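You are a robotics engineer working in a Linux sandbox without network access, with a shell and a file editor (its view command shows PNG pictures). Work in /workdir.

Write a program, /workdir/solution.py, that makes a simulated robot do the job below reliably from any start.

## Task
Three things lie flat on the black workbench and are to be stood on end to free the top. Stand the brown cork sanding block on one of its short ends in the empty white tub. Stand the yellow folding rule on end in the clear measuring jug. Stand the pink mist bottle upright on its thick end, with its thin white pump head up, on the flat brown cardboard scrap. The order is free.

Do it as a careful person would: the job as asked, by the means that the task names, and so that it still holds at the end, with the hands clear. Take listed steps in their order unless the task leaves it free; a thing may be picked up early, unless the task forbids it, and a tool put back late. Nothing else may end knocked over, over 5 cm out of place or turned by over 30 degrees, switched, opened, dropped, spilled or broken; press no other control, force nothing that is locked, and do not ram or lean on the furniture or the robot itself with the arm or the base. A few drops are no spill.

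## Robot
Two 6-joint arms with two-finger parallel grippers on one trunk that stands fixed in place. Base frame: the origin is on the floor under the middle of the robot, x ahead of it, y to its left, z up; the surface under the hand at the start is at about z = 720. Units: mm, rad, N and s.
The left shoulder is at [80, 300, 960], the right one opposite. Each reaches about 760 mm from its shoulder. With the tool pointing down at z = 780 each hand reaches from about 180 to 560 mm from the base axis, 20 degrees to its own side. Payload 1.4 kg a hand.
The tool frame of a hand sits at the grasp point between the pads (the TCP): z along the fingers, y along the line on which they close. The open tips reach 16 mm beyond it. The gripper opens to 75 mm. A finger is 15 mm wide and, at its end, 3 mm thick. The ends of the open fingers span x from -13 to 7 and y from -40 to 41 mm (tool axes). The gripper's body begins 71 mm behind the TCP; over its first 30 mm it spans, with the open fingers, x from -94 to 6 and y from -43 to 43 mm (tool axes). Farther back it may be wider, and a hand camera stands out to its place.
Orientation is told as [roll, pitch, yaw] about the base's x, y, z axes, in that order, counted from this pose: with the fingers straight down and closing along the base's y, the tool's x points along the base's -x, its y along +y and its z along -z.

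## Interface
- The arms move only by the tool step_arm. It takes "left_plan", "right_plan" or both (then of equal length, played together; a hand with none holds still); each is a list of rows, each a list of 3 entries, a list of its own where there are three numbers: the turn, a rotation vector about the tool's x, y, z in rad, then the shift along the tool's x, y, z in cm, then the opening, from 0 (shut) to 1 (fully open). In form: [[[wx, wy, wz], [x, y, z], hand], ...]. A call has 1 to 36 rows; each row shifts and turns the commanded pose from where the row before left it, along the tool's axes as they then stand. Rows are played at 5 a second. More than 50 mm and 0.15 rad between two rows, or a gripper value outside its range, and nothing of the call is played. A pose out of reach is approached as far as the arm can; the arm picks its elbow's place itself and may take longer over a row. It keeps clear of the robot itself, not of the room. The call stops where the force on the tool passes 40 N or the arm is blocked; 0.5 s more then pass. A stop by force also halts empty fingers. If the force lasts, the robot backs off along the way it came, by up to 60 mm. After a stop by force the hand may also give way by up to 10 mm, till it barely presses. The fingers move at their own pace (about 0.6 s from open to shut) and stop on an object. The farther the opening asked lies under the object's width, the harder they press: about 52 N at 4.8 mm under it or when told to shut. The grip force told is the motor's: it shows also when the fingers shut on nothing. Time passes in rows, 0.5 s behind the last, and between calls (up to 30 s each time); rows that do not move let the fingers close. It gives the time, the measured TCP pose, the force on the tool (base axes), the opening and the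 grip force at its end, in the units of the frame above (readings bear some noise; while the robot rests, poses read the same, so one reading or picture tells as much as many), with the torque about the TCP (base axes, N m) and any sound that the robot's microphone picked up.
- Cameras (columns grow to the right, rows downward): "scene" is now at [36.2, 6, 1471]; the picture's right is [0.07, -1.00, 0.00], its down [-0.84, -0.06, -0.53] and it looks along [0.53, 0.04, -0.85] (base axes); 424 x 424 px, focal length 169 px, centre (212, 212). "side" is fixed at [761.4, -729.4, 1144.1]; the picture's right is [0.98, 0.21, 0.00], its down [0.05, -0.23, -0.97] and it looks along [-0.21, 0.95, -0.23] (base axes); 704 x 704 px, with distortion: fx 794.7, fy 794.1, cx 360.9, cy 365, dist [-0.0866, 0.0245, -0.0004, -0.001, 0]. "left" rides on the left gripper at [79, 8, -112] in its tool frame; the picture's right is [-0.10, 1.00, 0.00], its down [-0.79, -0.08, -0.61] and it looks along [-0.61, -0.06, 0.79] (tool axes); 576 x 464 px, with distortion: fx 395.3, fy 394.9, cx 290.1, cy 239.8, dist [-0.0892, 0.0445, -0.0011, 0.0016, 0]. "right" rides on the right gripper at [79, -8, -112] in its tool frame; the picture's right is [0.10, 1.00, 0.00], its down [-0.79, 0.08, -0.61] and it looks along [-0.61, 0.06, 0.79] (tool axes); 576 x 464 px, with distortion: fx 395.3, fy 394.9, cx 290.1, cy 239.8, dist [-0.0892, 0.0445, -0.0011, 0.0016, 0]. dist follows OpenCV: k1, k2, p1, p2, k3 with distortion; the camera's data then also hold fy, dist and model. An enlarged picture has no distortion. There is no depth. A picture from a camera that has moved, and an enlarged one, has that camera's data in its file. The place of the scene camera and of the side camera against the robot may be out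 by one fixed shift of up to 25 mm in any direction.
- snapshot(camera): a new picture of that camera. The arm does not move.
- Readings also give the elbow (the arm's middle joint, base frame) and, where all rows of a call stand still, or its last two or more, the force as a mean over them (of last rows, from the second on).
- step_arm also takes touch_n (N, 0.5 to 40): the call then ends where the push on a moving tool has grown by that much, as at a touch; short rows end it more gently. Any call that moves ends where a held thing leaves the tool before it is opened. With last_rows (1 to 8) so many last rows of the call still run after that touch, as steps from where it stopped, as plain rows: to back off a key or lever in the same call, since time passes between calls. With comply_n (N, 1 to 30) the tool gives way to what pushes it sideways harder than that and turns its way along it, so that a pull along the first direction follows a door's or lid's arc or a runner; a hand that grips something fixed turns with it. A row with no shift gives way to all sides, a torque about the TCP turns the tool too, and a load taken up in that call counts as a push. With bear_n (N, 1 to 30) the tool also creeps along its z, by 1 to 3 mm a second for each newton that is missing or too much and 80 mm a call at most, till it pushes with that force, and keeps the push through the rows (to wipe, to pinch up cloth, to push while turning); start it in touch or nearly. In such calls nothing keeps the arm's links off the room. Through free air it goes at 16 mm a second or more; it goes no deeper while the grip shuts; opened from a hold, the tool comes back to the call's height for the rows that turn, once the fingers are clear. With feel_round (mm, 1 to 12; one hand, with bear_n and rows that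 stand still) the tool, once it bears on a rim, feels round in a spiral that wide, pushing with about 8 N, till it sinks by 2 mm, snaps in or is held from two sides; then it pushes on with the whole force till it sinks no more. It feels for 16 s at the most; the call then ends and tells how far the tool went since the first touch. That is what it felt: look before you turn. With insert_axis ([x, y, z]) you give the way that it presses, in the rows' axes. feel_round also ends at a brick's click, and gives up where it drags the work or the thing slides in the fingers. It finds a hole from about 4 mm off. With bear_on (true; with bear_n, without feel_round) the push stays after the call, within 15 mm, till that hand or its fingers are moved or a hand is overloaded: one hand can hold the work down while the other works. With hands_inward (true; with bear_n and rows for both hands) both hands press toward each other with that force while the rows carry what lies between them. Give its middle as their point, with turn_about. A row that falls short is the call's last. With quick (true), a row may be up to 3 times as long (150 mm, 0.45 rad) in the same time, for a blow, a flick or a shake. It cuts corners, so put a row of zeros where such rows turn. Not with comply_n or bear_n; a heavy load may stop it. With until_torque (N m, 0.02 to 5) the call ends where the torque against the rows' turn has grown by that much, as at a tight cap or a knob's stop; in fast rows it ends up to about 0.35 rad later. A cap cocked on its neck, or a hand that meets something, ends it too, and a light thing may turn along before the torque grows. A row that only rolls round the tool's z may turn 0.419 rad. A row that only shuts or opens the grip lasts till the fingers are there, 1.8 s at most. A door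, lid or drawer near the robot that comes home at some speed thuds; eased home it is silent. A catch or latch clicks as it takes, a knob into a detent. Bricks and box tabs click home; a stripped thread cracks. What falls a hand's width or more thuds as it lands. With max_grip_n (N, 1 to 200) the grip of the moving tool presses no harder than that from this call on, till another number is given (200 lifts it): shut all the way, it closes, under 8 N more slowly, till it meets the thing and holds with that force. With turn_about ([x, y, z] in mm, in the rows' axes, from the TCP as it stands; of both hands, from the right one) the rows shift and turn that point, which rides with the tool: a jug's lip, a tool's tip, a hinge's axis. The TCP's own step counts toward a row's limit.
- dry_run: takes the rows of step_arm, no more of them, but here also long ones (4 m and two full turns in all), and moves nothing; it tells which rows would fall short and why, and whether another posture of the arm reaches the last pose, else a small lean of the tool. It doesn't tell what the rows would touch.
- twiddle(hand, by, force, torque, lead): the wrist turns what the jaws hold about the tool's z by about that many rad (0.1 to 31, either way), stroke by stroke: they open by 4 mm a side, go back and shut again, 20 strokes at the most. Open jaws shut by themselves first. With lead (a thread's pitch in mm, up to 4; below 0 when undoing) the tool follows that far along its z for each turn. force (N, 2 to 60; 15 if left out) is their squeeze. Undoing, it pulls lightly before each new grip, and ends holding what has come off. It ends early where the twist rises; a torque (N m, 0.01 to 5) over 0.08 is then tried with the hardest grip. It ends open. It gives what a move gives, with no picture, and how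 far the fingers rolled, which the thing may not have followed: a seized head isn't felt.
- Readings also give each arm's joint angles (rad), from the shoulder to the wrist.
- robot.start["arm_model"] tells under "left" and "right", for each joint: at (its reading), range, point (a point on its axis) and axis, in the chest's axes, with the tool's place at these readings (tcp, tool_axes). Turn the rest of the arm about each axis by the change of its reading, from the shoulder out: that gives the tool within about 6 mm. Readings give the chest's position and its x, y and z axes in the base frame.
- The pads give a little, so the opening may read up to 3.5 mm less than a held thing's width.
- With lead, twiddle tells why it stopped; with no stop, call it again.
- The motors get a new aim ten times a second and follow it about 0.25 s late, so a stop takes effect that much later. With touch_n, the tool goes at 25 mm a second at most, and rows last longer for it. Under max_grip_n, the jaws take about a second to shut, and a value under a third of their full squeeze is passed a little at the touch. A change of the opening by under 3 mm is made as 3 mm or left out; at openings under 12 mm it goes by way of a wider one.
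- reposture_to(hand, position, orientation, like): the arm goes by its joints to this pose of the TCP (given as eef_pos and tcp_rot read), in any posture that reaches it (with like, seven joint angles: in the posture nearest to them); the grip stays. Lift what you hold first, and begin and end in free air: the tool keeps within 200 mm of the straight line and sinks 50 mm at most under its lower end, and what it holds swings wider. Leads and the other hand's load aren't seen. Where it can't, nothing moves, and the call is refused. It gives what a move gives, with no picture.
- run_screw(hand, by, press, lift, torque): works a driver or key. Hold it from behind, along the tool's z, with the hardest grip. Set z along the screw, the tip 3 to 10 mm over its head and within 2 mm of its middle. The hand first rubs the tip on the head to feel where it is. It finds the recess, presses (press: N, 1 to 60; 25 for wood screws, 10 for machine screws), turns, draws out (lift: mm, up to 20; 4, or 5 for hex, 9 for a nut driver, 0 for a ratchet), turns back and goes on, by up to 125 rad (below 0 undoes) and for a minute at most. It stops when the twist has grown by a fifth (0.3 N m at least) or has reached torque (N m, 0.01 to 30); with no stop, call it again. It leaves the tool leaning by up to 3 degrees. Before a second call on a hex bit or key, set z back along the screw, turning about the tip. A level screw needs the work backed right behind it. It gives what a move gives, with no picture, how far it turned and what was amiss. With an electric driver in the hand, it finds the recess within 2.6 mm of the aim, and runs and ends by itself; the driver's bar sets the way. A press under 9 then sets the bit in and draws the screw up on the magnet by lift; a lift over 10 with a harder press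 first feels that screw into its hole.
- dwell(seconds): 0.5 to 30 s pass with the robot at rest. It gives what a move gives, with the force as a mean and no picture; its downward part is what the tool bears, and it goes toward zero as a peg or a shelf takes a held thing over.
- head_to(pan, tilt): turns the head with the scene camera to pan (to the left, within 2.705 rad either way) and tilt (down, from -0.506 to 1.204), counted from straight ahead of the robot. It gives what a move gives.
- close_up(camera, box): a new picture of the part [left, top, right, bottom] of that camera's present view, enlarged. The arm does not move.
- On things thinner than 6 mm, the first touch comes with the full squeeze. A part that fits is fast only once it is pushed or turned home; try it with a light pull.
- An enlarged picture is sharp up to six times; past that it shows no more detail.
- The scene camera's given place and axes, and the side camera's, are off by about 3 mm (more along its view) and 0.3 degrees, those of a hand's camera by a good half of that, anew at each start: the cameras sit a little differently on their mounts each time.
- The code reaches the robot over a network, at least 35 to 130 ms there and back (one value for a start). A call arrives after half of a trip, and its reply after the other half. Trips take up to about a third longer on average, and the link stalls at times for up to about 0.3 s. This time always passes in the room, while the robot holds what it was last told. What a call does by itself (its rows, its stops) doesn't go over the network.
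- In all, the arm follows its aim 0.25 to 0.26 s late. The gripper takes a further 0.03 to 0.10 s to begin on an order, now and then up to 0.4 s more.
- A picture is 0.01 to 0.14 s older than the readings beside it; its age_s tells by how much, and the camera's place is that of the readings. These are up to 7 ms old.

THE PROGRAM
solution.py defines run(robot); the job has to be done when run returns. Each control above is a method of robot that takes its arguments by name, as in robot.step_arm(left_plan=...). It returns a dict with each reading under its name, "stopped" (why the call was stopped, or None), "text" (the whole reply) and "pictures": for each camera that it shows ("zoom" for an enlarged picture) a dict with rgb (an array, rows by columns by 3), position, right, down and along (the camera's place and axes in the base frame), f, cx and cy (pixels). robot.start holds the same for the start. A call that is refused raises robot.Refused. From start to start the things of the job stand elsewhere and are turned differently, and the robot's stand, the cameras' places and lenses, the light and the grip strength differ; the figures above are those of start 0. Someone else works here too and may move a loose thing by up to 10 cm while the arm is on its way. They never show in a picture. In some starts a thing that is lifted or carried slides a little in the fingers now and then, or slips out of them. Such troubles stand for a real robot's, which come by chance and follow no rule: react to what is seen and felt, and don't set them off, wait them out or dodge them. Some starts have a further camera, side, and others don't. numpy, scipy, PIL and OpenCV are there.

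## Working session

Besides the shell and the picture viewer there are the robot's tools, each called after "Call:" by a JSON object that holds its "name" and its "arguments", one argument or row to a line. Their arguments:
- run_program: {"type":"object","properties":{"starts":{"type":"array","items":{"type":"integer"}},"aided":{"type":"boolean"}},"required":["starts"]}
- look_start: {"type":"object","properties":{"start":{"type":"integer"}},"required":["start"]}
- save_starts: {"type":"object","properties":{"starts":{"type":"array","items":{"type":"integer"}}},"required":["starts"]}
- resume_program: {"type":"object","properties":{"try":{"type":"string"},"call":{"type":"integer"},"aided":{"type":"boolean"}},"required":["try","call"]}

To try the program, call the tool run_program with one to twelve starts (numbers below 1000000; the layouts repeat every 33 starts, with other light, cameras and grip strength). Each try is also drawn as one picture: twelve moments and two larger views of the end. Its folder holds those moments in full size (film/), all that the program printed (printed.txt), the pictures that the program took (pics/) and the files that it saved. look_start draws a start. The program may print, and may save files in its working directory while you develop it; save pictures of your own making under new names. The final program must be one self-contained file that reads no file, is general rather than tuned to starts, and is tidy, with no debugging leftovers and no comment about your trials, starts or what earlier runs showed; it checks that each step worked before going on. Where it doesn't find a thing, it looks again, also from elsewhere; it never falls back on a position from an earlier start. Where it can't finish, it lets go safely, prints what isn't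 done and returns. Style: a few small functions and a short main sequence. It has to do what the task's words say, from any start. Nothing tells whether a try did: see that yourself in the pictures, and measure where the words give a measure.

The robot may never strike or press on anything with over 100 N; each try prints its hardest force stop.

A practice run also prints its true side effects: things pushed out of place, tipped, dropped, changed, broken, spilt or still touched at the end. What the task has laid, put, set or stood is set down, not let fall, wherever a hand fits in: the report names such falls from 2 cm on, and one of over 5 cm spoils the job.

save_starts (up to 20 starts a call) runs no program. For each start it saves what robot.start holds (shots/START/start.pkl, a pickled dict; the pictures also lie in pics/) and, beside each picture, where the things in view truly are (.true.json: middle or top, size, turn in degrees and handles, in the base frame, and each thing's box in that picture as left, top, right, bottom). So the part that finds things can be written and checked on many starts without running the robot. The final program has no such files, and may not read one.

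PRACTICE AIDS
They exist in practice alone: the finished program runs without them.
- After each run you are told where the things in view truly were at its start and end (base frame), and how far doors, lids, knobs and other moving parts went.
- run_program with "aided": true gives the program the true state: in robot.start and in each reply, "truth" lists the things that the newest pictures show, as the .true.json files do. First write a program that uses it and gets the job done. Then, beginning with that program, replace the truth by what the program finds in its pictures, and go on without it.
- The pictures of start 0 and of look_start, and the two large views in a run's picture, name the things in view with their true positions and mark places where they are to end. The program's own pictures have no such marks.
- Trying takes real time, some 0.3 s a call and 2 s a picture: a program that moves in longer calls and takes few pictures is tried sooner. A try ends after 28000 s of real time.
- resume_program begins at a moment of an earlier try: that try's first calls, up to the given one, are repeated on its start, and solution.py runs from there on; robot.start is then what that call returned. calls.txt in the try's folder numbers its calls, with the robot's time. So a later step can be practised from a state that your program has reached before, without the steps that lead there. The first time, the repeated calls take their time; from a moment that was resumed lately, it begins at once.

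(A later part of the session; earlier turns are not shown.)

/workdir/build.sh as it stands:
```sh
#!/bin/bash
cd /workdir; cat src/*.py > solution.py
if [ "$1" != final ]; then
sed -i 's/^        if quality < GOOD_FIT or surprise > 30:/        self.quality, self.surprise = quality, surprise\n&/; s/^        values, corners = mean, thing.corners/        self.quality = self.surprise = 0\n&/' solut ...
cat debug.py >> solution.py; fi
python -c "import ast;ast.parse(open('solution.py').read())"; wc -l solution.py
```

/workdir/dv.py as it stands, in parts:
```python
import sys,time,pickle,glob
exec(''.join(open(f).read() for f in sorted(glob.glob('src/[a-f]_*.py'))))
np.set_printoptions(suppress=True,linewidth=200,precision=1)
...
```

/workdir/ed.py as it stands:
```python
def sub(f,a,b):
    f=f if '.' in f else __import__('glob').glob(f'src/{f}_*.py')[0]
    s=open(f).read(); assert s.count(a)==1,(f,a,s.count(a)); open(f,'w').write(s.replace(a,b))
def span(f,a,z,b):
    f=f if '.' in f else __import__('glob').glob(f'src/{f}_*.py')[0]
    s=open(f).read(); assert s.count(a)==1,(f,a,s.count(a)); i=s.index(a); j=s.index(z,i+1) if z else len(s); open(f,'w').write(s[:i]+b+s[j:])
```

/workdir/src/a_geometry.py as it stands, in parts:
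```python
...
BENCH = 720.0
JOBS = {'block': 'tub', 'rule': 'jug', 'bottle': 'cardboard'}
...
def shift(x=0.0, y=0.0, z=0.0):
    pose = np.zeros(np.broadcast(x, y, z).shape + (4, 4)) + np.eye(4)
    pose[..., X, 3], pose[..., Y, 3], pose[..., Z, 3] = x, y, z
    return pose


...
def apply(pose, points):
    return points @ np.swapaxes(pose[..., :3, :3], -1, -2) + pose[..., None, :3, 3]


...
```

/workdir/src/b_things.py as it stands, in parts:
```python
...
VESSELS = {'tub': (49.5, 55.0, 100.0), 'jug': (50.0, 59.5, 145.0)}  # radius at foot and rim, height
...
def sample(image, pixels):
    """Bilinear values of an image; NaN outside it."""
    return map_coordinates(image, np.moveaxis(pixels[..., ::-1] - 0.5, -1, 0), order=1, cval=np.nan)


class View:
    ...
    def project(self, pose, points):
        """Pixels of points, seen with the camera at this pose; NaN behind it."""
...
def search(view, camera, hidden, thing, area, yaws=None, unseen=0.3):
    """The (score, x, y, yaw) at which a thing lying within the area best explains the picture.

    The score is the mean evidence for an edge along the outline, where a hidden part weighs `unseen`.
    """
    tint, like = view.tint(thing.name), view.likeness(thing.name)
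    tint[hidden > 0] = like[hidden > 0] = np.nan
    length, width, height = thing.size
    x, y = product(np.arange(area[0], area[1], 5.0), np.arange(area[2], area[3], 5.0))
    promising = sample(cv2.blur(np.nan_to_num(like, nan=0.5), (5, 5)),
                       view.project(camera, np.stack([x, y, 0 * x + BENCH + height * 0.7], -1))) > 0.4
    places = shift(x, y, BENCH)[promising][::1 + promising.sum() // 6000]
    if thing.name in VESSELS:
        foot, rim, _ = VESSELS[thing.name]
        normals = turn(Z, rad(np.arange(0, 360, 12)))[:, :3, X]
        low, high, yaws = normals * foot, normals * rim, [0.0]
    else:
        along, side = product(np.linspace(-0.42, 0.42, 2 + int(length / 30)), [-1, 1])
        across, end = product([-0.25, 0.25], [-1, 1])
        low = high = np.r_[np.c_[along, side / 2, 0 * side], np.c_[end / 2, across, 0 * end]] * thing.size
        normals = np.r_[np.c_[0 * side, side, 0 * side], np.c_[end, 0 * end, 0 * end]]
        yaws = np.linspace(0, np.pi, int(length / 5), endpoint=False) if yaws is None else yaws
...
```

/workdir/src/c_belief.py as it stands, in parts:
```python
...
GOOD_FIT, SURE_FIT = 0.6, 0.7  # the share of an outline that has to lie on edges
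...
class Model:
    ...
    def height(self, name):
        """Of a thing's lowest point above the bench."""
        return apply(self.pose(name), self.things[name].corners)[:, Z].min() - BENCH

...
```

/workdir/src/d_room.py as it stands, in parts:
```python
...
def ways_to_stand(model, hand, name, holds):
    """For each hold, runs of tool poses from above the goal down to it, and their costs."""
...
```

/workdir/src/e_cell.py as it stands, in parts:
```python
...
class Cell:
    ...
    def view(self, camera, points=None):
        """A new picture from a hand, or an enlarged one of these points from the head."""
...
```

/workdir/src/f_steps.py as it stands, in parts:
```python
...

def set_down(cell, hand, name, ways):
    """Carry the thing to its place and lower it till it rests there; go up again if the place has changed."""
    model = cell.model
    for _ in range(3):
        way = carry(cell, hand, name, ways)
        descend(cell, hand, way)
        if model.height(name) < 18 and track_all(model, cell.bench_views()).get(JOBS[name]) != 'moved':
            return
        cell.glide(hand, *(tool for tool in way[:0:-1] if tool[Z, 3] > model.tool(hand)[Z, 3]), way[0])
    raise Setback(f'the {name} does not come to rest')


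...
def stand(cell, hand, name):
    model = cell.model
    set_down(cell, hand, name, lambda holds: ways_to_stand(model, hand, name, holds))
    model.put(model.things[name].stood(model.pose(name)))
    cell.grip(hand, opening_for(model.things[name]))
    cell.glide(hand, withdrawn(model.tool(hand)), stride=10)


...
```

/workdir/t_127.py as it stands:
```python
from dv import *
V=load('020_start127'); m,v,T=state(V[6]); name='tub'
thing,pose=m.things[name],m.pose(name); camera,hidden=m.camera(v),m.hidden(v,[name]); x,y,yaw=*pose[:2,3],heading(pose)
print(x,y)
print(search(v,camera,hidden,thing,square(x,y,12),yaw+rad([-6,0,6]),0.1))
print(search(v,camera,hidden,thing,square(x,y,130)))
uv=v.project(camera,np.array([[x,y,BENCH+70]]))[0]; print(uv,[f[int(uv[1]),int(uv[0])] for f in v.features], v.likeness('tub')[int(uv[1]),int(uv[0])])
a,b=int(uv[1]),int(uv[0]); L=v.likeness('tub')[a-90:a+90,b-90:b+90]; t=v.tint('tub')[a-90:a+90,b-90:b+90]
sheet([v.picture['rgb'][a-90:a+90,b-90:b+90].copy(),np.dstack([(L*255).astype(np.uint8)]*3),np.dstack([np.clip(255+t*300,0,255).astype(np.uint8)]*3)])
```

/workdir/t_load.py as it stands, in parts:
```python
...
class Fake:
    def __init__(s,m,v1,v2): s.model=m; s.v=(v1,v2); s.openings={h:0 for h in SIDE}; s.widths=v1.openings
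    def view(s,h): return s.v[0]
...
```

View /workdir/m.png

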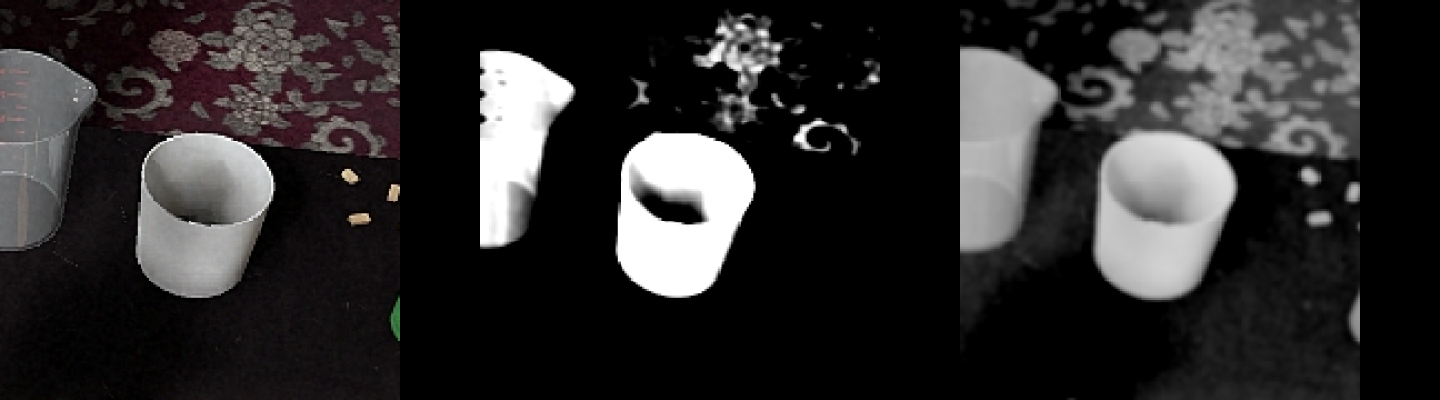

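```bash
cd /workdir && python - <<'E'
from ed import *
span('b','    promising = sample(cv2.blur','    if thing.name in VESSELS:\n        foot, rim, _','''    axes = apply(shift(x, y, BENCH), np.array([[0, 0, 0.15 * height], [0, 0, 0.7 * height]]))
    promising = (sample(cv2.blur(np.nan_to_num(like, nan=0.5), (5, 5)), view.project(camera, axes)) > 0.4).any(1)
    places = shift(x, y, BENCH)[promising][::1 + promising.sum() // 6000]
''')
E
python t_127.py; sed -n '/\[197 p81\]/,/\[225 p91/p' runs/020_start124/log.txt | cut -c1-200 | awk '{k=$1 $2; c[k]++} c[k]<3 || !/ try /'; python t_load2.py 020_start124 82 86 90 2>&1 | tail; cat t_load2.py
```

```text
726.6407950156274 -77.82137873514912
(np.float64(0.964349110921224), np.float64(729.6407950156274), np.float64(-79.82137873514912), 0.0)
(np.float64(0.9873541514078776), np.float64(726.6407950156274), np.float64(-77.82137873514912), 0.0)
[228.8  99.9] [np.float32(0.013369914), np.float32(0.020763528), np.float32(4.5163174)] 0.3231032
[197 p81] grip rule width 16.3
[200 p83]   try left rule ok q0.99 s1 err [ 2.   0.9 -0.7] tilt 3/1 [ 0.  -0.2  0.9 -0.1 -0.5 -0.3]
[200 p83]   try scene rule ok q0.98 s0 err [ 1.8  1.4 -0.4] tilt 3/1 [-0.3 -0.2  1.  -0.  -0.1 -0.3]
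[204 p85]   try left rule ok q0.97 s3 err [-1.5 -3.3 14. ] tilt 93/89 [-0.1  0.   1.9 -0.1 -1.4  0.4]
[204 p85]   try scene rule NO q0.00 s0 err [-1.5 -3.3 14. ] tilt 93/89 [-0.1  0.   1.9 -0.1 -1.4  0.4]
[209 p89]   try left rule ok q0.96 s0 err [ 4.1 -2.5 14.4] tilt 90/90 [-0.  -0.1  0.  -0.1 -0.   0.1]
[209 p89]   try scene rule NO q0.00 s0 err [ 4.1 -2.5 14.4] tilt 90/90 [-0.  -0.1  0.  -0.1 -0.   0.1]
[211 p91] carry end [688.6  85.8 923.6] q [-25.  39.  67. -18.  27.  -4.] fix [-2.2  2.   3.1]
[225 p91] descend 13.0 lag z [ -3.9 -11.   -5.5  -4.2   5.3   5.9   3.4   1.5   0.3   0.9   1.1   5.2   9.2] xy [3 1 0 1 1 1 0 1 1 0 1 2 2] F [-3.6, 1.8, 1.3] err [ 4.5 -3.6 12.9] tilt 92/88
Traceback (most recent call last):
  File "/workdir/t_load2.py", line 16, in <module>
    look_at_load(Fake(m,v1,v2),h,n); print('\n  ->',terr(m,T,n)); ims.append(draw(m,v1,im))
    ~~~~~~~~~~~~^^^^^^^^^^^^^^^^^^^
  File "<string>", line 1050, in look_at_load
  File "<string>", line 568, in choose
  File "/workdir/t_load2.py", line 9, in f2
    print('%s q%.2f s%.0f sw%.0f'%(view.camera[0],self.quality,self.surprise,np.degrees(difference(HB,self.hold(name))[4])),end=' ' if view.camera!='scene' else ' | '); return r
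                                                  ^^^^^^^^^^^^
AttributeError: 'Model' object has no attribute 'quality'
from dv import *
import os
exec(os.environ.get('PATCH',''))
src=open('t_load.py').read(); exec(src[src.index('class Fake'):src.index('tot=0')])
fit=Model.fit
def f2(self,view,name,*a):
    r=fit(self,view,name,*a); 
    d=difference(np.linalg.inv(HB),np.linalg.inv(self.hold(name)))
    print('%s q%.2f s%.0f sw%.0f'%(view.camera[0],self.quality,self.surprise,np.degrees(difference(HB,self.hold(name))[4])),end=' ' if view.camera!='scene' else ' | '); return r
Model.fit=f2
ims=[]
for a in sys.argv[1:]:
    if '_' in a: V=load(a); run=a; continue
    i=int(a)-1; (n,h),=[(n,d['holder']) for n,d in V[i][5].items() if d['holder']]
    m,v1,T=state(V[i]); _,v2,T=state(V[i+1]); HB=m.hold(n); print(run,a,terr(m,T,n)); im=draw(m,v1,col=(255,0,0))
    look_at_load(Fake(m,v1,v2),h,n); print('\n  ->',terr(m,T,n)); ims.append(draw(m,v1,im))
sheet(ims)
```

```bash
cd /workdir && python - <<'E'
from ed import *
sub('f','''def set_down(cell, hand, name, ways):''','''def set_down(cell, hand, name, ways, most_height=18):''')
sub('f','model.height(name) < 18 and','model.height(name) < most_height and')
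sub('f','''ways_to_stand(model, hand, name, holds))
''','''ways_to_stand(model, hand, name, holds), 28 if JOBS[name] in VESSELS else 18)
''')
s=open('dv.py').read()
s=s.replace("exec(''.join(open(f).read() for f in sorted(glob.glob('src/[a-f]_*.py'))))","""exec(''.join(open(f).read() for f in sorted(glob.glob('src/[a-f]_*.py'))).replace('        if quality < GOOD_FIT or surprise','        self.quality, self.surprise = quality, surprise\\n        if quality < GOOD_FIT or surprise').replace('        values, corners = mean, thing.corners','        self.quality = self.surprise = 0\\n        values, corners = mean, thing.corners'))""")
open('dv.py','w').write(s)
s=open('t_load.py').read()
s=s.replace("s.widths=v1.openings","s.widths=v1.openings; s.regrips=dict.fromkeys(JOBS,9)")
open('t_load.py','w').write(s)
E
python t_load2.py 020_start124 72 84 88 020_start123 73 020_start129 52 | cut -c1-400; ./build.sh; cat t_find.py | head -30
```

```text
020_start124 72 err [-70.1  -4.2  -7.2] tilt 119/88
l q0.67 s44 sw-0 l q0.95 s7 sw38 s q0.00 s0 sw38 | l q0.93 s4 sw36 s q0.00 s0 sw36 | l q0.93 s10 sw35 s q0.00 s0 sw35 | l q0.95 s6 sw33 s q0.00 s0 sw33 | l q0.93 s16 sw33 s q0.00 s0 sw33 | l q0.94 s11 sw30 s q0.00 s0 sw30 | l q0.95 s24 sw31 s q0.00 s0 sw31 | l q0.95 s19 sw29 s q0.00 s0 sw29 | l q0.71 s44 sw-30 l q0.65 s18 sw-23 s q0.00 s0 sw-23 | 
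  -> err [-6.6 -2.5 12.4] tilt 119/59
020_start124 84 err [-5.3 -4.  14. ] tilt 93/89
l q0.97 s3 sw1 s q0.00 s0 sw1 | l q0.97 s5 sw7 s q0.00 s0 sw7 | l q0.99 s5 sw5 s q0.00 s0 sw5 | l q0.96 s1 sw6 s q0.00 s0 sw6 | l q0.99 s3 sw4 s q0.00 s0 sw4 | l q0.97 s0 sw4 s q0.00 s0 sw4 | l q0.99 s4 sw1 s q0.00 s0 sw1 | l q0.00 s0 sw-15 l q0.98 s6 sw-2 s q0.00 s0 sw-2 | l q0.99 s7 sw-13 s q0.00 s0 sw-13 | l q0.96 s7 sw-4 s q0.00 s0 sw-4 | 
  -> err [ 3.2 -3.6 14.6] tilt 93/87
020_start124 88 err [ 4.  -2.5 14.4] tilt 90/90
l q0.96 s0 sw0 s q0.00 s0 sw0 | l q0.96 s5 sw3 s q0.00 s0 sw3 | l q0.98 s7 sw1 s q0.00 s0 sw1 | l q0.96 s1 sw1 s q0.00 s0 sw1 | l q0.98 s4 sw-1 s q0.00 s0 sw-1 | l q0.96 s0 sw0 s q0.00 s0 sw0 | l q1.00 s4 sw-3 s q0.00 s0 sw-3 | l q0.96 s2 sw-1 s q0.00 s0 sw-1 | l q0.97 s2 sw-2 s q0.00 s0 sw-2 | l q0.97 s11 sw-7 s q0.00 s0 sw-7 | l q0.98 s6 sw-13 s q0.00 s0 sw-13 | 
  -> err [ 4.1 -2.5 14.4] tilt 90/90
020_start123 73 err [-17.7 -18.6   1.2] tilt 26/89
r q0.51 s14 sw0 r q0.94 s5 sw31 s q0.00 s0 sw31 | r q0.94 s2 sw30 s q0.00 s0 sw30 | r q0.71 s7 sw28 s q0.00 s0 sw28 | r q0.94 s3 sw29 s q0.00 s0 sw29 | r q0.71 s10 sw27 s q0.00 s0 sw27 | r q0.71 s8 sw27 s q0.00 s0 sw27 | r q0.93 s20 sw28 s q0.00 s0 sw28 | r q0.71 s13 sw25 s q0.00 s0 sw25 | r q0.84 s27 sw25 s q0.00 s0 sw25 | r q0.90 s28 sw25 s q0.00 s0 sw25 | 
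  -> err [0.7 5.4 4.6] tilt 26/62
020_start129 52 err [ 0.1 -0.1 19.7] tilt 18/0
r q0.60 s20 sw2 s q0.61 s23 sw5 | r q0.99 s4 sw19 s q1.00 s0 sw18 | r q0.99 s4 sw19 s q1.00 s0 sw18 | r q0.98 s3 sw19 s q1.00 s0 sw18 | r q0.99 s2 sw18 s q1.00 s0 sw18 | r q0.98 s6 sw18 s q1.00 s0 sw19 | r q0.98 s5 sw18 s q1.00 s0 sw18 | r q0.99 s13 sw18 s q1.00 s0 sw18 | r q0.98 s12 sw18 s q1.00 s0 sw18 | r q0.43 s14 sw-30 r q0.44 s31 sw-30 
  -> err [ 0.9 -0.9 -1.4] tilt 18/18
1332 solution.py
import sys,time,pickle,glob
exec(''.join(open(f).read() for f in sorted(glob.glob('src/[abcd]_*.py'))))
np.set_printoptions(suppress=True,linewidth=200)
TN={'block':'sanding block','tub':'small tub','rule':'folding rule','jug':'measuring jug','bottle':'mist bottle','cardboard':'cardboard scrap'}
def rpose(r,h):
    T=shift(*r[h+'_eef_pos']); T[:3,:3]=Rotation.from_euler('xyz',r[h+'_tcp_rot']).as_matrix()@np.diag([-1.,1,-1]); return T
def true(T,n):
    t=T[TN[n]]; yaw=rad(t['yaw']+(90 if n=='bottle' else 0)); c=np.array(t['centre'][:2])+{'jug':-15,'bottle':2}.get(n,0)*np.array([np.cos(yaw),np.sin(yaw)]); return c,yaw
def report(m,T):
    s=''
    for n in NAMES:
        if n in m.things:
            P=m.pose(n); c,yaw=true(T,n); k=360 if n in('jug','bottle') else 180
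            s+=' %s %s %s'%(n[:3],(P[:2,3]-c).round(1),'' if n=='tub' else round((np.degrees(np.arctan2(P[1,0],P[0,0])-yaw)+k/2)%k-k/2,1))
    return s
def draw(m,v):
    im=v.picture['rgb'].copy()
    for n,t in m.things.items():
        uv=v.project(m.camera(v),apply(m.pose(n),t.corners))
        if np.isfinite(uv).all(): cv2.polylines(im,[cv2.convexHull(((uv-0.5)*16).astype(np.int32))],True,(0,255,0),1,cv2.LINE_AA,4)
    return im
if __name__=='__main__':
 ims=[]
 for run in sorted(glob.glob('runs/00[56]_start*')):
    o=pickle.load(open(run+'/out.pkl','rb')); T=o['truth']; m=Model(); m.quality=m.surprise=0; t0=time.time()
    J={h:rad([55*SIDE[h],100,115,55,0,0]) for h in SIDE}; O={h:75 for h in SIDE}; m.joints=dict(J)
    g=colour_gains('scene',o['wide'][1]['rgb'])
    W=[View('scene',p,g,J,O) for p in o['wide']]; line=run[-7:]+' %s'%g.round(2)
    for n in NAMES:
        th=Thing(n); sc,x,y,yaw=max(search(v,m.camera(v),m.hidden(v),th,(230,900,-420,620)) for v in W)
```

View /workdir/m.png

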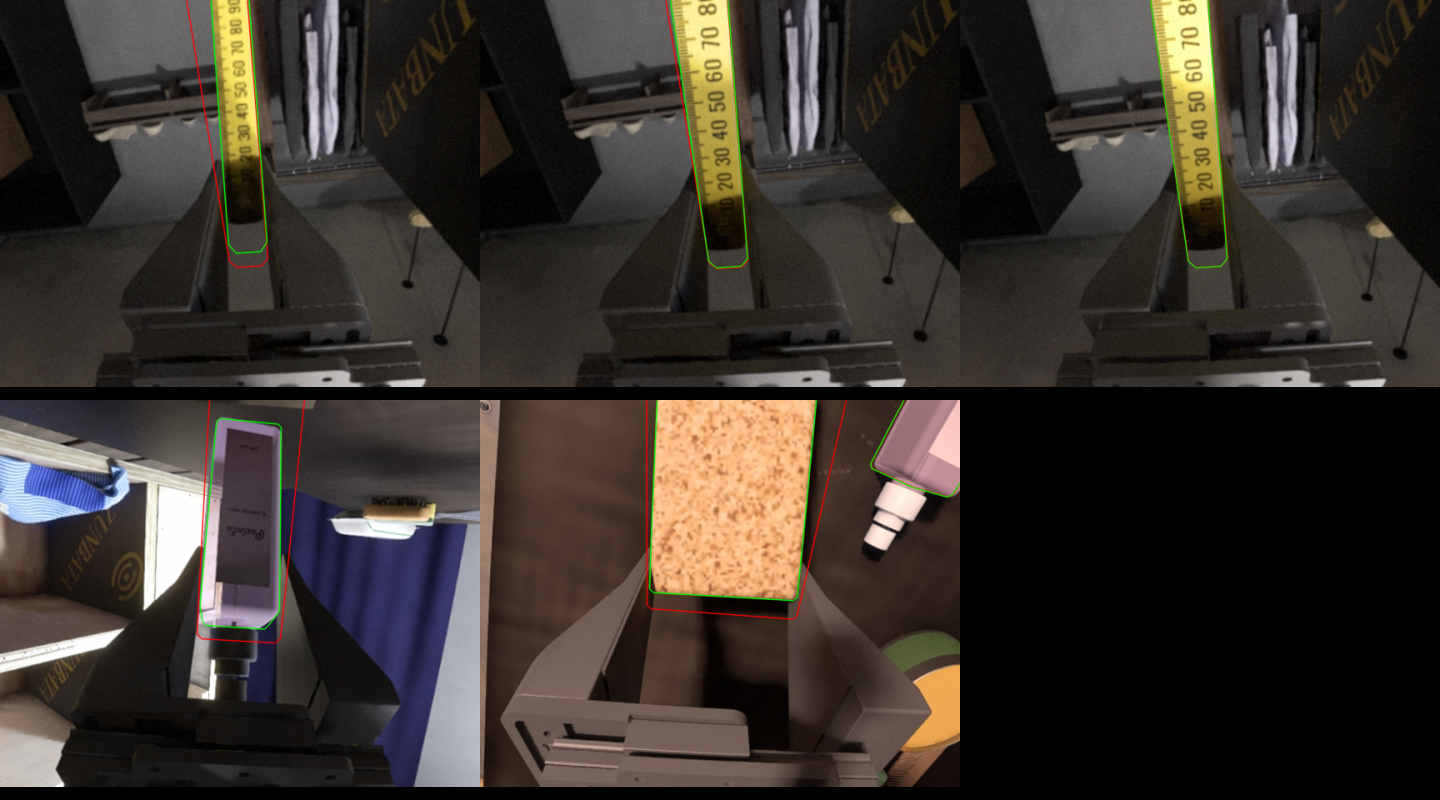

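Call:
{"name": "run_program", "arguments": {
  "starts": [127,128,130,133,136,139,140,141],
  "aided": true
}}

```text
start 127: the program ran to its end; ended at 362 s after 272 calls; force stops 0; side effects: none; picture: runs/021_start127/film.png
truly, at the start (base frame, mm): sanding block middle [492.0, -36.0, 735.0], turned 172.0 degrees; small tub middle [734.0, -77.0, 770.0], turned 110.0 degrees; folding rule middle [504.0, 345.0, 737.0], turned -22.0 degrees; measuring jug middle [758.0, 107.0, 792.0], turned 105.0 degrees; mist bottle middle [400.0, -54.0, 737.0], turned 0.0 degrees; cardboard scrap middle [531.0, 199.0, 722.0], turned -112.0 degrees; waxing sponge middle [500.0, -340.0, 735.0]; tin of wax middle [505.0, -230.0, 740.0], turned -90.0 degrees; lid middle [495.0, -440.0, 768.0], turned -90.0 degrees; mist button middle [400.0, -136.0, 737.0], slid to -0.0 (shut 0.0, open 5.0); body butter jar middle [495.0, -440.0, 745.0], turned -90.0 degrees; pump head middle [400.0, -68.0, 737.0], turned 0.0 degrees; comb middle [585.0, -340.0, 722.0], turned -85.0 degrees; lid middle [495.0, -550.0, 864.0], turned -90.0 degrees; hair spray can middle [495.0, -550.0, 797.0], turned -90.0 degrees; spray cleaner trigger middle [675.0, -250.0, 900.0], turned to -0.0 degrees (shut 0.0, open 20.0)
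truly, at the end (base frame, mm): sanding block middle [740.0, -79.0, 779.0], turned 37.0 degrees; small tub middle [734.0, -77.0, 770.0], turned 110.0 degrees; folding rule middle [770.0, 95.0, 841.0], turned 110.0 degrees; measuring jug middle [758.0, 107.0, 792.0], turned 105.0 degrees; mist bottle middle [534.0, 194.0, 778.0], turned 136.0 degrees; cardboard scrap middle [531.0, 199.0, 722.0], turned -112.0 degrees; lid middle [495.0, -550.0, 864.0], turned -90.0 degrees; hair spray can middle [495.0, -550.0, 797.0], turned -90.0 degrees; lid middle [495.0, -440.0, 768.0], turned -90.0 degrees; body butter jar middle [495.0, -440.0, 745.0], turned -90.0 degrees; waxing sponge middle [500.0, -340.0, 735.0]; lid middle [585.0, -565.0, 794.0], turned -90.0 degrees; small scrubbing brush middle [495.0, 743.0, 737.0], turned 2.0 degrees; oil dropper bottle middle [585.0, -565.0, 760.0], turned -90.0 degrees; mist button middle [534.0, 194.0, 860.0], slid to -0.0 (shut 0.0, open 5.0)
truly, parts that move: mist button slides from 0 (shut) to 5 (open) mm: -0 at the start, -0 to -0 on the way, -0 at the end; spray cleaner trigger turns from 0 (shut) to 20 (open) degrees: -0 at the start, -0 to -0 on the way, -0 at the end; plywood drawer slides from 0 (shut) to 190 (open) mm: 0 at the start, 0 to 0 on the way, 0 at the end
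advance: the block is not under the hand
advance: the right arm did not get through (stopped in row 7 (right hand): the held thing left the tool; the commanded pose is now the measured one)

start 128: the program ran to its end; ended at 444 s after 326 calls; force stops 0; side effects: none; picture: runs/021_start128/film.png
truly, at the start (base frame, mm): sanding block middle [586.0, 186.0, 735.0], turned 55.0 degrees; small tub middle [655.0, -102.0, 770.0], turned 98.0 degrees; folding rule middle [597.0, 447.0, 737.0], turned 96.0 degrees; measuring jug middle [744.0, 82.0, 792.0], turned -99.0 degrees; mist bottle middle [350.0, -4.0, 737.0], turned 0.0 degrees; cardboard scrap middle [451.0, 143.0, 722.0], turned -100.0 degrees; lid middle [445.0, -390.0, 768.0], turned -90.0 degrees; waxing sponge middle [450.0, -290.0, 735.0]; body butter jar middle [445.0, -390.0, 745.0], turned -90.0 degrees; tin of wax middle [455.0, -180.0, 740.0], turned -90.0 degrees; lid middle [445.0, -500.0, 864.0], turned -90.0 degrees; comb middle [535.0, -290.0, 722.0], turned -85.0 degrees; hair spray can middle [445.0, -500.0, 797.0], turned -90.0 degrees; spray cleaner trigger middle [625.0, -200.0, 900.0], turned to -0.0 degrees (shut 0.0, open 20.0); spray cleaner middle [630.0, -230.0, 832.0], turned -80.0 degrees; lid middle [535.0, -515.0, 794.0], turned -90.0 degrees
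truly, at the end (base frame, mm): sanding block middle [655.0, -104.0, 779.0], turned -113.0 degrees; small tub middle [655.0, -102.0, 770.0], turned 98.0 degrees; folding rule middle [750.0, 98.0, 841.0], turned 135.0 degrees; measuring jug middle [744.0, 82.0, 792.0], turned -99.0 degrees; mist bottle middle [452.0, 141.0, 778.0], turned 139.0 degrees; cardboard scrap middle [451.0, 143.0, 722.0], turned -100.0 degrees; lid middle [445.0, -500.0, 864.0], turned -90.0 degrees; hair spray can middle [445.0, -500.0, 797.0], turned -90.0 degrees; lid middle [445.0, -390.0, 768.0], turned -90.0 degrees; body butter jar middle [445.0, -390.0, 745.0], turned -90.0 degrees; lid middle [535.0, -515.0, 794.0], turned -90.0 degrees; oil dropper bottle middle [535.0, -515.0, 760.0], turned -90.0 degrees; waxing sponge middle [450.0, -290.0, 735.0]; mist button middle [452.0, 141.0, 860.0], slid to -0.0 (shut 0.0, open 5.0); small scrubbing brush middle [445.0, 793.0, 737.0], turned 2.0 degrees; pump head middle [452.0, 141.0, 792.0], turned 139.0 degrees
truly, parts that move: spray cleaner trigger turns from 0 (shut) to 20 (open) degrees: -0 at the start, -0 to -0 on the way, -0 at the end; mist button slides from 0 (shut) to 5 (open) mm: -0 at the start, -0 to -0 on the way, -0 at the end; plywood drawer slides from 0 (shut) to 190 (open) mm: 0 at the start, 0 to 0 on the way, 0 at the end
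advance: the block is not under the hand
advance: the left arm did not get through (stopped in row 8 (left hand): the held thing left the tool; the commanded pose is now the measured one)
advance: the left arm did not get through (stopped in row 7 (left hand): the held thing left the tool; the commanded pose is now the measured one)

start 130: the program ran to its end; ended at 370 s after 282 calls; force stops 0; side effects: none; picture: runs/021_start130/film.png
truly, at the start (base frame, mm): sanding block middle [588.0, 158.0, 735.0], turned -101.0 degrees; small tub middle [651.0, -61.0, 770.0], turned 175.0 degrees; folding rule middle [587.0, 446.0, 737.0], turned 169.0 degrees; measuring jug middle [716.0, 158.0, 792.0], turned 83.0 degrees; mist bottle middle [450.0, -4.0, 737.0], turned 0.0 degrees; cardboard scrap middle [531.0, 332.0, 722.0], turned 58.0 degrees; lid middle [545.0, -390.0, 768.0], turned -90.0 degrees; waxing sponge middle [550.0, -290.0, 735.0]; body butter jar middle [545.0, -390.0, 745.0], turned -90.0 degrees; tin of wax middle [555.0, -180.0, 740.0], turned -90.0 degrees; lid middle [545.0, -500.0, 864.0], turned -90.0 degrees; mist button middle [450.0, -86.0, 737.0], slid to -0.0 (shut 0.0, open 5.0); hair spray can middle [545.0, -500.0, 797.0], turned -90.0 degrees; pump head middle [450.0, -18.0, 737.0], turned 0.0 degrees; comb middle [635.0, -290.0, 722.0], turned -85.0 degrees; spray cleaner trigger middle [725.0, -200.0, 900.0], turned to -0.0 degrees (shut 0.0, open 20.0)
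truly, at the end (base frame, mm): sanding block middle [655.0, -58.0, 779.0], turned 118.0 degrees; small tub middle [651.0, -61.0, 770.0], turned 175.0 degrees; folding rule middle [719.0, 139.0, 841.0], turned -156.0 degrees; measuring jug middle [716.0, 158.0, 792.0], turned 83.0 degrees; mist bottle middle [533.0, 336.0, 778.0], turned 134.0 degrees; cardboard scrap middle [532.0, 333.0, 722.0], turned 58.0 degrees; lid middle [545.0, -500.0, 864.0], turned -90.0 degrees; mist button middle [533.0, 336.0, 860.0], slid to -0.0 (shut 0.0, open 5.0); pump head middle [533.0, 336.0, 792.0], turned 134.0 degrees; hair spray can middle [545.0, -500.0, 797.0], turned -90.0 degrees; lid middle [545.0, -390.0, 768.0], turned -90.0 degrees; body butter jar middle [545.0, -390.0, 745.0], turned -90.0 degrees
truly, parts that move: mist button slides from 0 (shut) to 5 (open) mm: -0 at the start, -0 to -0 on the way, -0 at the end; spray cleaner trigger turns from 0 (shut) to 20 (open) degrees: -0 at the start, -0 to -0 on the way, -0 at the end; plywood drawer slides from 0 (shut) to 190 (open) mm: 0 at the start, 0 to 0 on the way, 0 at the end

start 133: the program ran to its end; ended at 397 s after 280 calls; force stops 0; side effects: none; picture: runs/021_start133/film.png
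truly, at the start (base frame, mm): sanding block middle [524.0, 107.0, 735.0], turned 11.0 degrees; small tub middle [463.0, -40.0, 770.0], turned -89.0 degrees; folding rule middle [426.0, 219.0, 737.0], turned -2.0 degrees; measuring jug middle [693.0, 129.0, 792.0], turned 105.0 degrees; mist bottle middle [350.0, -4.0, 737.0], turned 0.0 degrees; cardboard scrap middle [438.0, 368.0, 722.0], turned -174.0 degrees; lid middle [445.0, -390.0, 768.0], turned -90.0 degrees; waxing sponge middle [450.0, -290.0, 735.0]; body butter jar middle [445.0, -390.0, 745.0], turned -90.0 degrees; tin of wax middle [455.0, -180.0, 740.0], turned -90.0 degrees; lid middle [445.0, -500.0, 864.0], turned -90.0 degrees; comb middle [535.0, -290.0, 722.0], turned -85.0 degrees; hair spray can middle [445.0, -500.0, 797.0], turned -90.0 degrees; spray cleaner trigger middle [625.0, -200.0, 900.0], turned to -0.0 degrees (shut 0.0, open 20.0); spray cleaner middle [630.0, -230.0, 832.0], turned -80.0 degrees; lid middle [535.0, -515.0, 794.0], turned -90.0 degrees
truly, at the end (base frame, mm): sanding block middle [467.0, -42.0, 779.0], turned 87.0 degrees; small tub middle [463.0, -40.0, 770.0], turned -89.0 degrees; folding rule middle [709.0, 116.0, 841.0], turned 23.0 degrees; measuring jug middle [693.0, 129.0, 792.0], turned 105.0 degrees; mist bottle middle [440.0, 368.0, 778.0], turned 50.0 degrees; cardboard scrap middle [439.0, 368.0, 722.0], turned -174.0 degrees; lid middle [445.0, -500.0, 864.0], turned -90.0 degrees; mist button middle [440.0, 368.0, 860.0], slid to -0.0 (shut 0.0, open 5.0); pump head middle [440.0, 368.0, 792.0], turned 50.0 degrees; hair spray can middle [445.0, -500.0, 797.0], turned -90.0 degrees; lid middle [445.0, -390.0, 768.0], turned -90.0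 degrees; body butter jar middle [445.0, -390.0, 745.0], turned -90.0 degrees; lid middle [535.0, -515.0, 794.0], turned -90.0 degrees; oil dropper bottle middle [535.0, -515.0, 760.0], turned -90.0 degrees; waxing sponge middle [450.0, -290.0, 735.0]; small scrubbing brush middle [445.0, 793.0, 737.0], turned 2.0 degrees
truly, parts that move: spray cleaner trigger turns from 0 (shut) to 20 (open) degrees: -0 at the start, -0 to -0 on the way, -0 at the end; mist button slides from 0 (shut) to 5 (open) mm: -0 at the start, -0 to -0 on the way, -0 at the end; plywood drawer slides from 0 (shut) to 190 (open) mm: 0 at the start, 0 to 0 on the way, 0 at the end
advance: there is no way to set the block down

start 136: the program ran to its end; ended at 348 s after 248 calls; force stops 0; side effects: none; picture: runs/021_start136/film.png
truly, at the start (base frame, mm): sanding block middle [427.0, 103.0, 735.0], turned -72.0 degrees; small tub middle [545.0, -74.0, 770.0], turned -170.0 degrees; folding rule middle [517.0, 350.0, 737.0], turned 24.0 degrees; measuring jug middle [711.0, 108.0, 792.0], turned 48.0 degrees; mist bottle middle [350.0, -54.0, 737.0], turned 0.0 degrees; cardboard scrap middle [441.0, 224.0, 722.0], turned 28.0 degrees; waxing sponge middle [450.0, -340.0, 735.0]; tin of wax middle [455.0, -230.0, 740.0], turned -90.0 degrees; lid middle [445.0, -440.0, 768.0], turned -90.0 degrees; body butter jar middle [445.0, -440.0, 745.0], turned -90.0 degrees; comb middle [535.0, -340.0, 722.0], turned -85.0 degrees; mist button middle [350.0, -136.0, 737.0], slid to -0.0 (shut 0.0, open 5.0); spray cleaner trigger middle [625.0, -250.0, 900.0], turned to -0.0 degrees (shut 0.0, open 20.0); spray cleaner middle [630.0, -280.0, 832.0], turned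 -80.0 degrees; pump head middle [350.0, -68.0, 737.0], turned 0.0 degrees; lid middle [445.0, -550.0, 864.0], turned -90.0 degrees
truly, at the end (base frame, mm): sanding block middle [548.0, -77.0, 779.0], turned -5.0 degrees; small tub middle [545.0, -74.0, 770.0], turned -170.0 degrees; folding rule middle [706.0, 97.0, 841.0], turned -116.0 degrees; measuring jug middle [711.0, 108.0, 792.0], turned 48.0 degrees; mist bottle middle [434.0, 224.0, 778.0], turned 144.0 degrees; cardboard scrap middle [441.0, 224.0, 722.0], turned 28.0 degrees; lid middle [445.0, -550.0, 864.0], turned -90.0 degrees; hair spray can middle [445.0, -550.0, 797.0], turned -90.0 degrees; lid middle [445.0, -440.0, 768.0], turned -90.0 degrees; body butter jar middle [445.0, -440.0, 745.0], turned -90.0 degrees; mist button middle [434.0, 224.0, 860.0], slid to -0.0 (shut 0.0, open 5.0); waxing sponge middle [450.0, -340.0, 735.0]; pump head middle [434.0, 224.0, 792.0], turned 144.0 degrees; lid middle [535.0, -565.0, 794.0], turned -90.0 degrees; oil dropper bottle middle [535.0, -565.0, 760.0], turned -90.0 degrees; small scrubbing brush middle [445.0, 743.0, 737.0], turned 2.0 degrees
truly, parts that move: mist button slides from 0 (shut) to 5 (open) mm: -0 at the start, -0 to -0 on the way, -0 at the end; spray cleaner trigger turns from 0 (shut) to 20 (open) degrees: -0 at the start, -0 to -0 on the way, -0 at the end; plywood drawer slides from 0 (shut) to 190 (open) mm: 0 at the start, 0 to 0 on the way, 0 at the end
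advance: the block is not under the hand

start 139: the program ran to its end; ended at 283 s after 200 calls; force stops 0; side effects: none; picture: runs/021_start139/film.png
truly, at the start (base frame, mm): sanding block middle [493.0, -122.0, 735.0], turned -152.0 degrees; small tub middle [700.0, -171.0, 770.0], turned -120.0 degrees; folding rule middle [609.0, 284.0, 737.0], turned 133.0 degrees; measuring jug middle [707.0, 18.0, 792.0], turned 18.0 degrees; mist bottle middle [400.0, -104.0, 737.0], turned 0.0 degrees; cardboard scrap middle [447.0, 188.0, 722.0], turned 13.0 degrees; tin of wax middle [505.0, -280.0, 740.0], turned -90.0 degrees; mist button middle [400.0, -186.0, 737.0], slid to -0.0 (shut 0.0, open 5.0); waxing sponge middle [500.0, -390.0, 735.0]; pump head middle [400.0, -118.0, 737.0], turned 0.0 degrees; lid middle [495.0, -490.0, 768.0], turned -90.0 degrees; body butter jar middle [495.0, -490.0, 745.0], turned -90.0 degrees; comb middle [585.0, -390.0, 722.0], turned -85.0 degrees; spray cleaner middle [680.0, -330.0, 832.0], turned -80.0 degrees; hair spray can middle [495.0, -600.0, 797.0], turned -90.0 degrees; oil dropper bottle middle [585.0, -615.0, 760.0], turned -90.0 degrees
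truly, at the end (base frame, mm): sanding block middle [703.0, -171.0, 779.0], turned -133.0 degrees; small tub middle [700.0, -171.0, 770.0], turned -120.0 degrees; folding rule middle [695.0, 16.0, 841.0], turned 8.0 degrees; measuring jug middle [707.0, 18.0, 792.0], turned 18.0 degrees; mist bottle middle [446.0, 186.0, 778.0], turned 141.0 degrees; cardboard scrap middle [447.0, 188.0, 722.0], turned 13.0 degrees; lid middle [495.0, -600.0, 864.0], turned -90.0 degrees; lid middle [495.0, -490.0, 768.0], turned -90.0 degrees; hair spray can middle [495.0, -600.0, 797.0], turned -90.0 degrees; body butter jar middle [495.0, -490.0, 745.0], turned -90.0 degrees; waxing sponge middle [500.0, -390.0, 735.0]; mist button middle [446.0, 186.0, 860.0], slid to -0.0 (shut 0.0, open 5.0); small scrubbing brush middle [495.0, 693.0, 737.0], turned 2.0 degrees; pump head middle [446.0, 186.0, 792.0], turned 141.0 degrees; lid middle [585.0, -615.0, 794.0], turned -90.0 degrees; tin of wax middle [505.0, -280.0, 740.0], turned -90.0 degrees
truly, parts that move: mist button slides from 0 (shut) to 5 (open) mm: -0 at the start, -0 to -0 on the way, -0 at the end; spray cleaner trigger turns from 0 (shut) to 20 (open) degrees: -0 at the start, -0 to -0 on the way, -0 at the end; plywood drawer slides from 0 (shut) to 190 (open) mm: 0 at the start, 0 to 0 on the way, 0 at the end

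start 140: the program ran to its end; ended at 328 s after 237 calls; force stops 0; side effects: none; picture: runs/021_start140/film.png
truly, at the start (base frame, mm): sanding block middle [498.0, -113.0, 735.0], turned -154.0 degrees; small tub middle [688.0, -208.0, 770.0], turned 88.0 degrees; folding rule middle [467.0, 266.0, 737.0], turned 14.0 degrees; measuring jug middle [779.0, -20.0, 792.0], turned -66.0 degrees; mist bottle middle [400.0, -104.0, 737.0], turned 0.0 degrees; cardboard scrap middle [487.0, 79.0, 722.0], turned 78.0 degrees; tin of wax middle [505.0, -280.0, 740.0], turned -90.0 degrees; mist button middle [400.0, -186.0, 737.0], slid to -0.0 (shut 0.0, open 5.0); waxing sponge middle [500.0, -390.0, 735.0]; pump head middle [400.0, -118.0, 737.0], turned 0.0 degrees; lid middle [495.0, -490.0, 768.0], turned -90.0 degrees; body butter jar middle [495.0, -490.0, 745.0], turned -90.0 degrees; comb middle [585.0, -390.0, 722.0], turned -85.0 degrees; spray cleaner trigger middle [675.0, -300.0, 900.0], turned to -0.0 degrees (shut 0.0, open 20.0); spray cleaner middle [680.0, -330.0, 832.0], turned -80.0 degrees; hair spray can middle [495.0, -600.0, 797.0], turned -90.0 degrees
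truly, at the end (base frame, mm): sanding block middle [690.0, -209.0, 779.0], turned -131.0 degrees; small tub middle [688.0, -208.0, 770.0], turned 88.0 degrees; folding rule middle [764.0, 0.0, 841.0], turned -80.0 degrees; measuring jug middle [779.0, -20.0, 792.0], turned -66.0 degrees; mist bottle middle [486.0, 75.0, 778.0], turned 133.0 degrees; cardboard scrap middle [487.0, 80.0, 722.0], turned 78.0 degrees; lid middle [495.0, -600.0, 864.0], turned -90.0 degrees; lid middle [495.0, -490.0, 768.0], turned -90.0 degrees; hair spray can middle [495.0, -600.0, 797.0], turned -90.0 degrees; body butter jar middle [495.0, -490.0, 745.0], turned -90.0 degrees; waxing sponge middle [500.0, -390.0, 735.0]; small scrubbing brush middle [495.0, 693.0, 737.0], turned 2.0 degrees; tin of wax middle [505.0, -280.0, 740.0], turned -90.0 degrees; oil dropper bottle middle [585.0, -615.0, 760.0], turned -90.0 degrees; comb middle [585.0, -390.0, 722.0], turned -85.0 degrees
truly, parts that move: mist button slides from 0 (shut) to 5 (open) mm: -0 at the start, -0 to -0 on the way, -0 at the end; spray cleaner trigger turns from 0 (shut) to 20 (open) degrees: -0 at the start, -0 to -0 on the way, -0 at the end; plywood drawer slides from 0 (shut) to 190 (open) mm: 0 at the start, 0 to 0 on the way, 0 at the end
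advance: the block is not under the hand
advance: the left arm did not get through (stopped in row 8 (left hand): the held thing left the tool; the commanded pose is now the measured one)

start 141: the program ran to its end; ended at 361 s after 252 calls; force stops 0; side effects: none; picture: runs/021_start141/film.png
truly, at the start (base frame, mm): sanding block middle [564.0, 57.0, 735.0], turned 103.0 degrees; small tub middle [565.0, -91.0, 770.0], turned 152.0 degrees; folding rule middle [550.0, 328.0, 737.0], turned -37.0 degrees; measuring jug middle [788.0, 34.0, 792.0], turned 78.0 degrees; mist bottle middle [400.0, -54.0, 737.0], turned 0.0 degrees; cardboard scrap middle [440.0, 119.0, 722.0], turned -18.0 degrees; waxing sponge middle [500.0, -340.0, 735.0]; tin of wax middle [505.0, -230.0, 740.0], turned -90.0 degrees; lid middle [495.0, -440.0, 768.0], turned -90.0 degrees; mist button middle [400.0, -136.0, 737.0], slid to -0.0 (shut 0.0, open 5.0); body butter jar middle [495.0, -440.0, 745.0], turned -90.0 degrees; pump head middle [400.0, -68.0, 737.0], turned 0.0 degrees; comb middle [585.0, -340.0, 722.0], turned -85.0 degrees; lid middle [495.0, -550.0, 864.0], turned -90.0 degrees; spray cleaner trigger middle [675.0, -250.0, 900.0], turned to -0.0 degrees (shut 0.0, open 20.0); hair spray can middle [495.0, -550.0, 797.0], turned -90.0 degrees
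truly, at the end (base frame, mm): sanding block middle [565.0, -87.0, 779.0], turned 122.0 degrees; small tub middle [565.0, -91.0, 770.0], turned 152.0 degrees; folding rule middle [773.0, 26.0, 841.0], turned 119.0 degrees; measuring jug middle [788.0, 34.0, 792.0], turned 78.0 degrees; mist bottle middle [448.0, 117.0, 778.0], turned 138.0 degrees; cardboard scrap middle [440.0, 119.0, 722.0], turned -18.0 degrees; lid middle [495.0, -550.0, 864.0], turned -90.0 degrees; hair spray can middle [495.0, -550.0, 797.0], turned -90.0 degrees; lid middle [495.0, -440.0, 768.0], turned -90.0 degrees; body butter jar middle [495.0, -440.0, 745.0], turned -90.0 degrees; waxing sponge middle [500.0, -340.0, 735.0]; lid middle [585.0, -565.0, 794.0], turned -90.0 degrees; oil dropper bottle middle [585.0, -565.0, 760.0], turned -90.0 degrees; small scrubbing brush middle [495.0, 743.0, 737.0], turned 2.0 degrees; tin of wax middle [505.0, -230.0, 740.0], turned -90.0 degrees
truly, parts that move: mist button slides from 0 (shut) to 5 (open) mm: -0 at the start, -0 to -0 on the way, -0 at the end; spray cleaner trigger turns from 0 (shut) to 20 (open) degrees: -0 at the start, -0 to -0 on the way, -0 at the end; plywood drawer slides from 0 (shut) to 190 (open) mm: 0 at the start, 0 to 0 on the way, 0 at the end
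advance: the block is not under the hand
```

```bash
cd /workdir; python an.py 021 | cut -c1-170 | sed 's/np.float64//g'
```

```text
== 021_start127  bl:r*1.8 bl:r*1.8 bl:r0.6 ru:l*1.3 ru:l0.1 bo:r0.4 bo:r0.9
    [34 p20] TRUTH sanding block [492.0, -36.0, 735.0] -> [523.0, -125.0, 735.0] 173.0 0
    [35 p21] track right block moved q1.00 s1 err [1.8 1.8 0. ] tilt 0/0
    [35 p21] SETBACK the block is not under the hand
    [223 p92] STOPPED stopped in row 7 (right hand): the held thing left the tool; the commanded pose is now the measured one
    [223 p92] SETBACK the right arm did not get through (stopped in row 7 (right hand): the held thing left the tool; the commanded pose is now the measur
    [233 p97] find bottle 0.9456352616854278 err [-0.3 0.5 -0. ] tilt 90/0
== 021_start128  bl:l0.6 bl:l*2.0 bl:l1.5 ru:l*1.6 ru:l0.0 bo:l*1.3 bo:l*1.3 bo:r0.1
    [34 p20] TRUTH sanding block [586.0, 186.0, 735.0] -> [596.0, 123.0, 735.0] 50.0 0
    [35 p21] track left block moved q1.00 s3 err [0.9 -2.6 -0. ] tilt 0/0
    [35 p21] SETBACK the block is not under the hand
    [52 p28] STOPPED stopped in row 8 (left hand): the held thing left the tool; the commanded pose is now the measured one
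    [52 p28] SETBACK the left arm did not get through (stopped in row 8 (left hand): the held thing left the tool; the commanded pose is now the measured 
    [59 p31] find block 0.9985908329042954 err [2.5 -2.1 -0. ] tilt 0/0
    [97 p44] TRUTH sanding block [648.0, -99.0, 781.0] -> [654.0, -103.0, 779.0] -35.0 91
    [103 p47] fit scene block ok q0.97 s1 err [9.4 -7.3 -0.7] tilt 90/80
    [160 p75] fit scene block ok q0.97 s0 err [10. -6.9 -0.9] tilt 90/80
    [219 p99] fit scene block ok q0.97 s0 err [10.9 -6.9 -1. ] tilt 90/79
    [236 p105] STOPPED stopped in row 7 (left hand): the held thing left the tool; the commanded pose is now the measured one
    [236 p105] SETBACK the left arm did not get through (stopped in row 7 (left hand): the held thing left the tool; the commanded pose is now the measure
    [243 p108] fit scene block ok q0.97 s0 err [11.2 -7.4 -1.1] tilt 90/79
    [245 p110] find bottle 0.9451082216811885 err [2.3 -3. 0. ] tilt 90/0
    [285 p126] fit scene block ok q0.94 s0 err [11.4 -7.6 -1.2] tilt 90/78
    [324 p143] fit scene block ok q0.94 s0 err [11.3 -7.4 -1.3] tilt 90/78
== 021_start130  bl:l*1.7 bl:r0.3 ru:l*1.2 ru:l0.0 bo:l*1.4 bo:l0.2
    [194 p77] TRUTH folding rule [714.0, 140.0, 843.0] -> [722.0, 138.0, 842.0] 166.0 89
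== 021_start133  bl:l*1.7 bl:l*1.6 bl:l0.3 ru:l0.0 bo:r*1.6 bo:l0.4
    [50 p28] SETBACK there is no way to set the block down
== 021_start136  bl:l*1.5 bl:l0.3 bl:l0.4 ru:l*1.2 ru:l0.0 bo:r0.4
    [52 p28] track scene rule moved q1.00 s0 err [-0.5 1.3 -0. ] tilt 0/0
    [72 p35] TRUTH sanding block [420.0, 444.0, 735.0] -> [391.0, 507.0, 735.0] -76.0 0
    [73 p36] track left block moved q0.98 s0 err [0.2 0.7 0. ] tilt 0/0
    [73 p36] SETBACK the block is not under the hand
== 021_start139  bl:r*1.5 bl:r0.3 ru:l1.1 bo:r0.3
== 021_start140  bl:r*1.6 bl:r*1.6 bl:r0.3 ru:l0.7 ru:l0.7 bo:r0.1
    [35 p20] TRUTH sanding block [498.0, -113.0, 735.0] -> [510.0, -182.0, 735.0] -153.0 0
    [36 p21] fit right block NO q0.19 s5 err [-11.3 71.9 -0.4] tilt 0/0
    [36 p21] track right block None q0.19 s5 err [-11.3 71.9 -0.4] tilt 0/0
    [36 p21] SETBACK the block is not under the hand
    [40 p23] track scene block moved q1.00 s0 err [0.5 3.1 -0. ] tilt 0/0
    [138 p59] STOPPED stopped in row 8 (left hand): the held thing left the tool; the commanded pose is now the measured one
    [138 p59] SETBACK the left arm did not get through (stopped in row 8 (left hand): the held thing left the tool; the commanded pose is now the measured
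    [146 p63] find rule 0.8829315590052799 err [0.3 1.3 0. ] tilt 0/0
== 021_start141  bl:l*1.6 bl:l0.3 bl:l0.3 ru:l*2.1 ru:l0.8 bo:r0.1
    [72 p35] TRUTH sanding block [540.0, 443.0, 735.0] -> [587.0, 488.0, 735.0] 136.0 0
    [73 p36] track left block moved q1.00 s2 err [-0.3 -2.3 -0. ] tilt 0/0
    [73 p36] SETBACK the block is not under the hand
```

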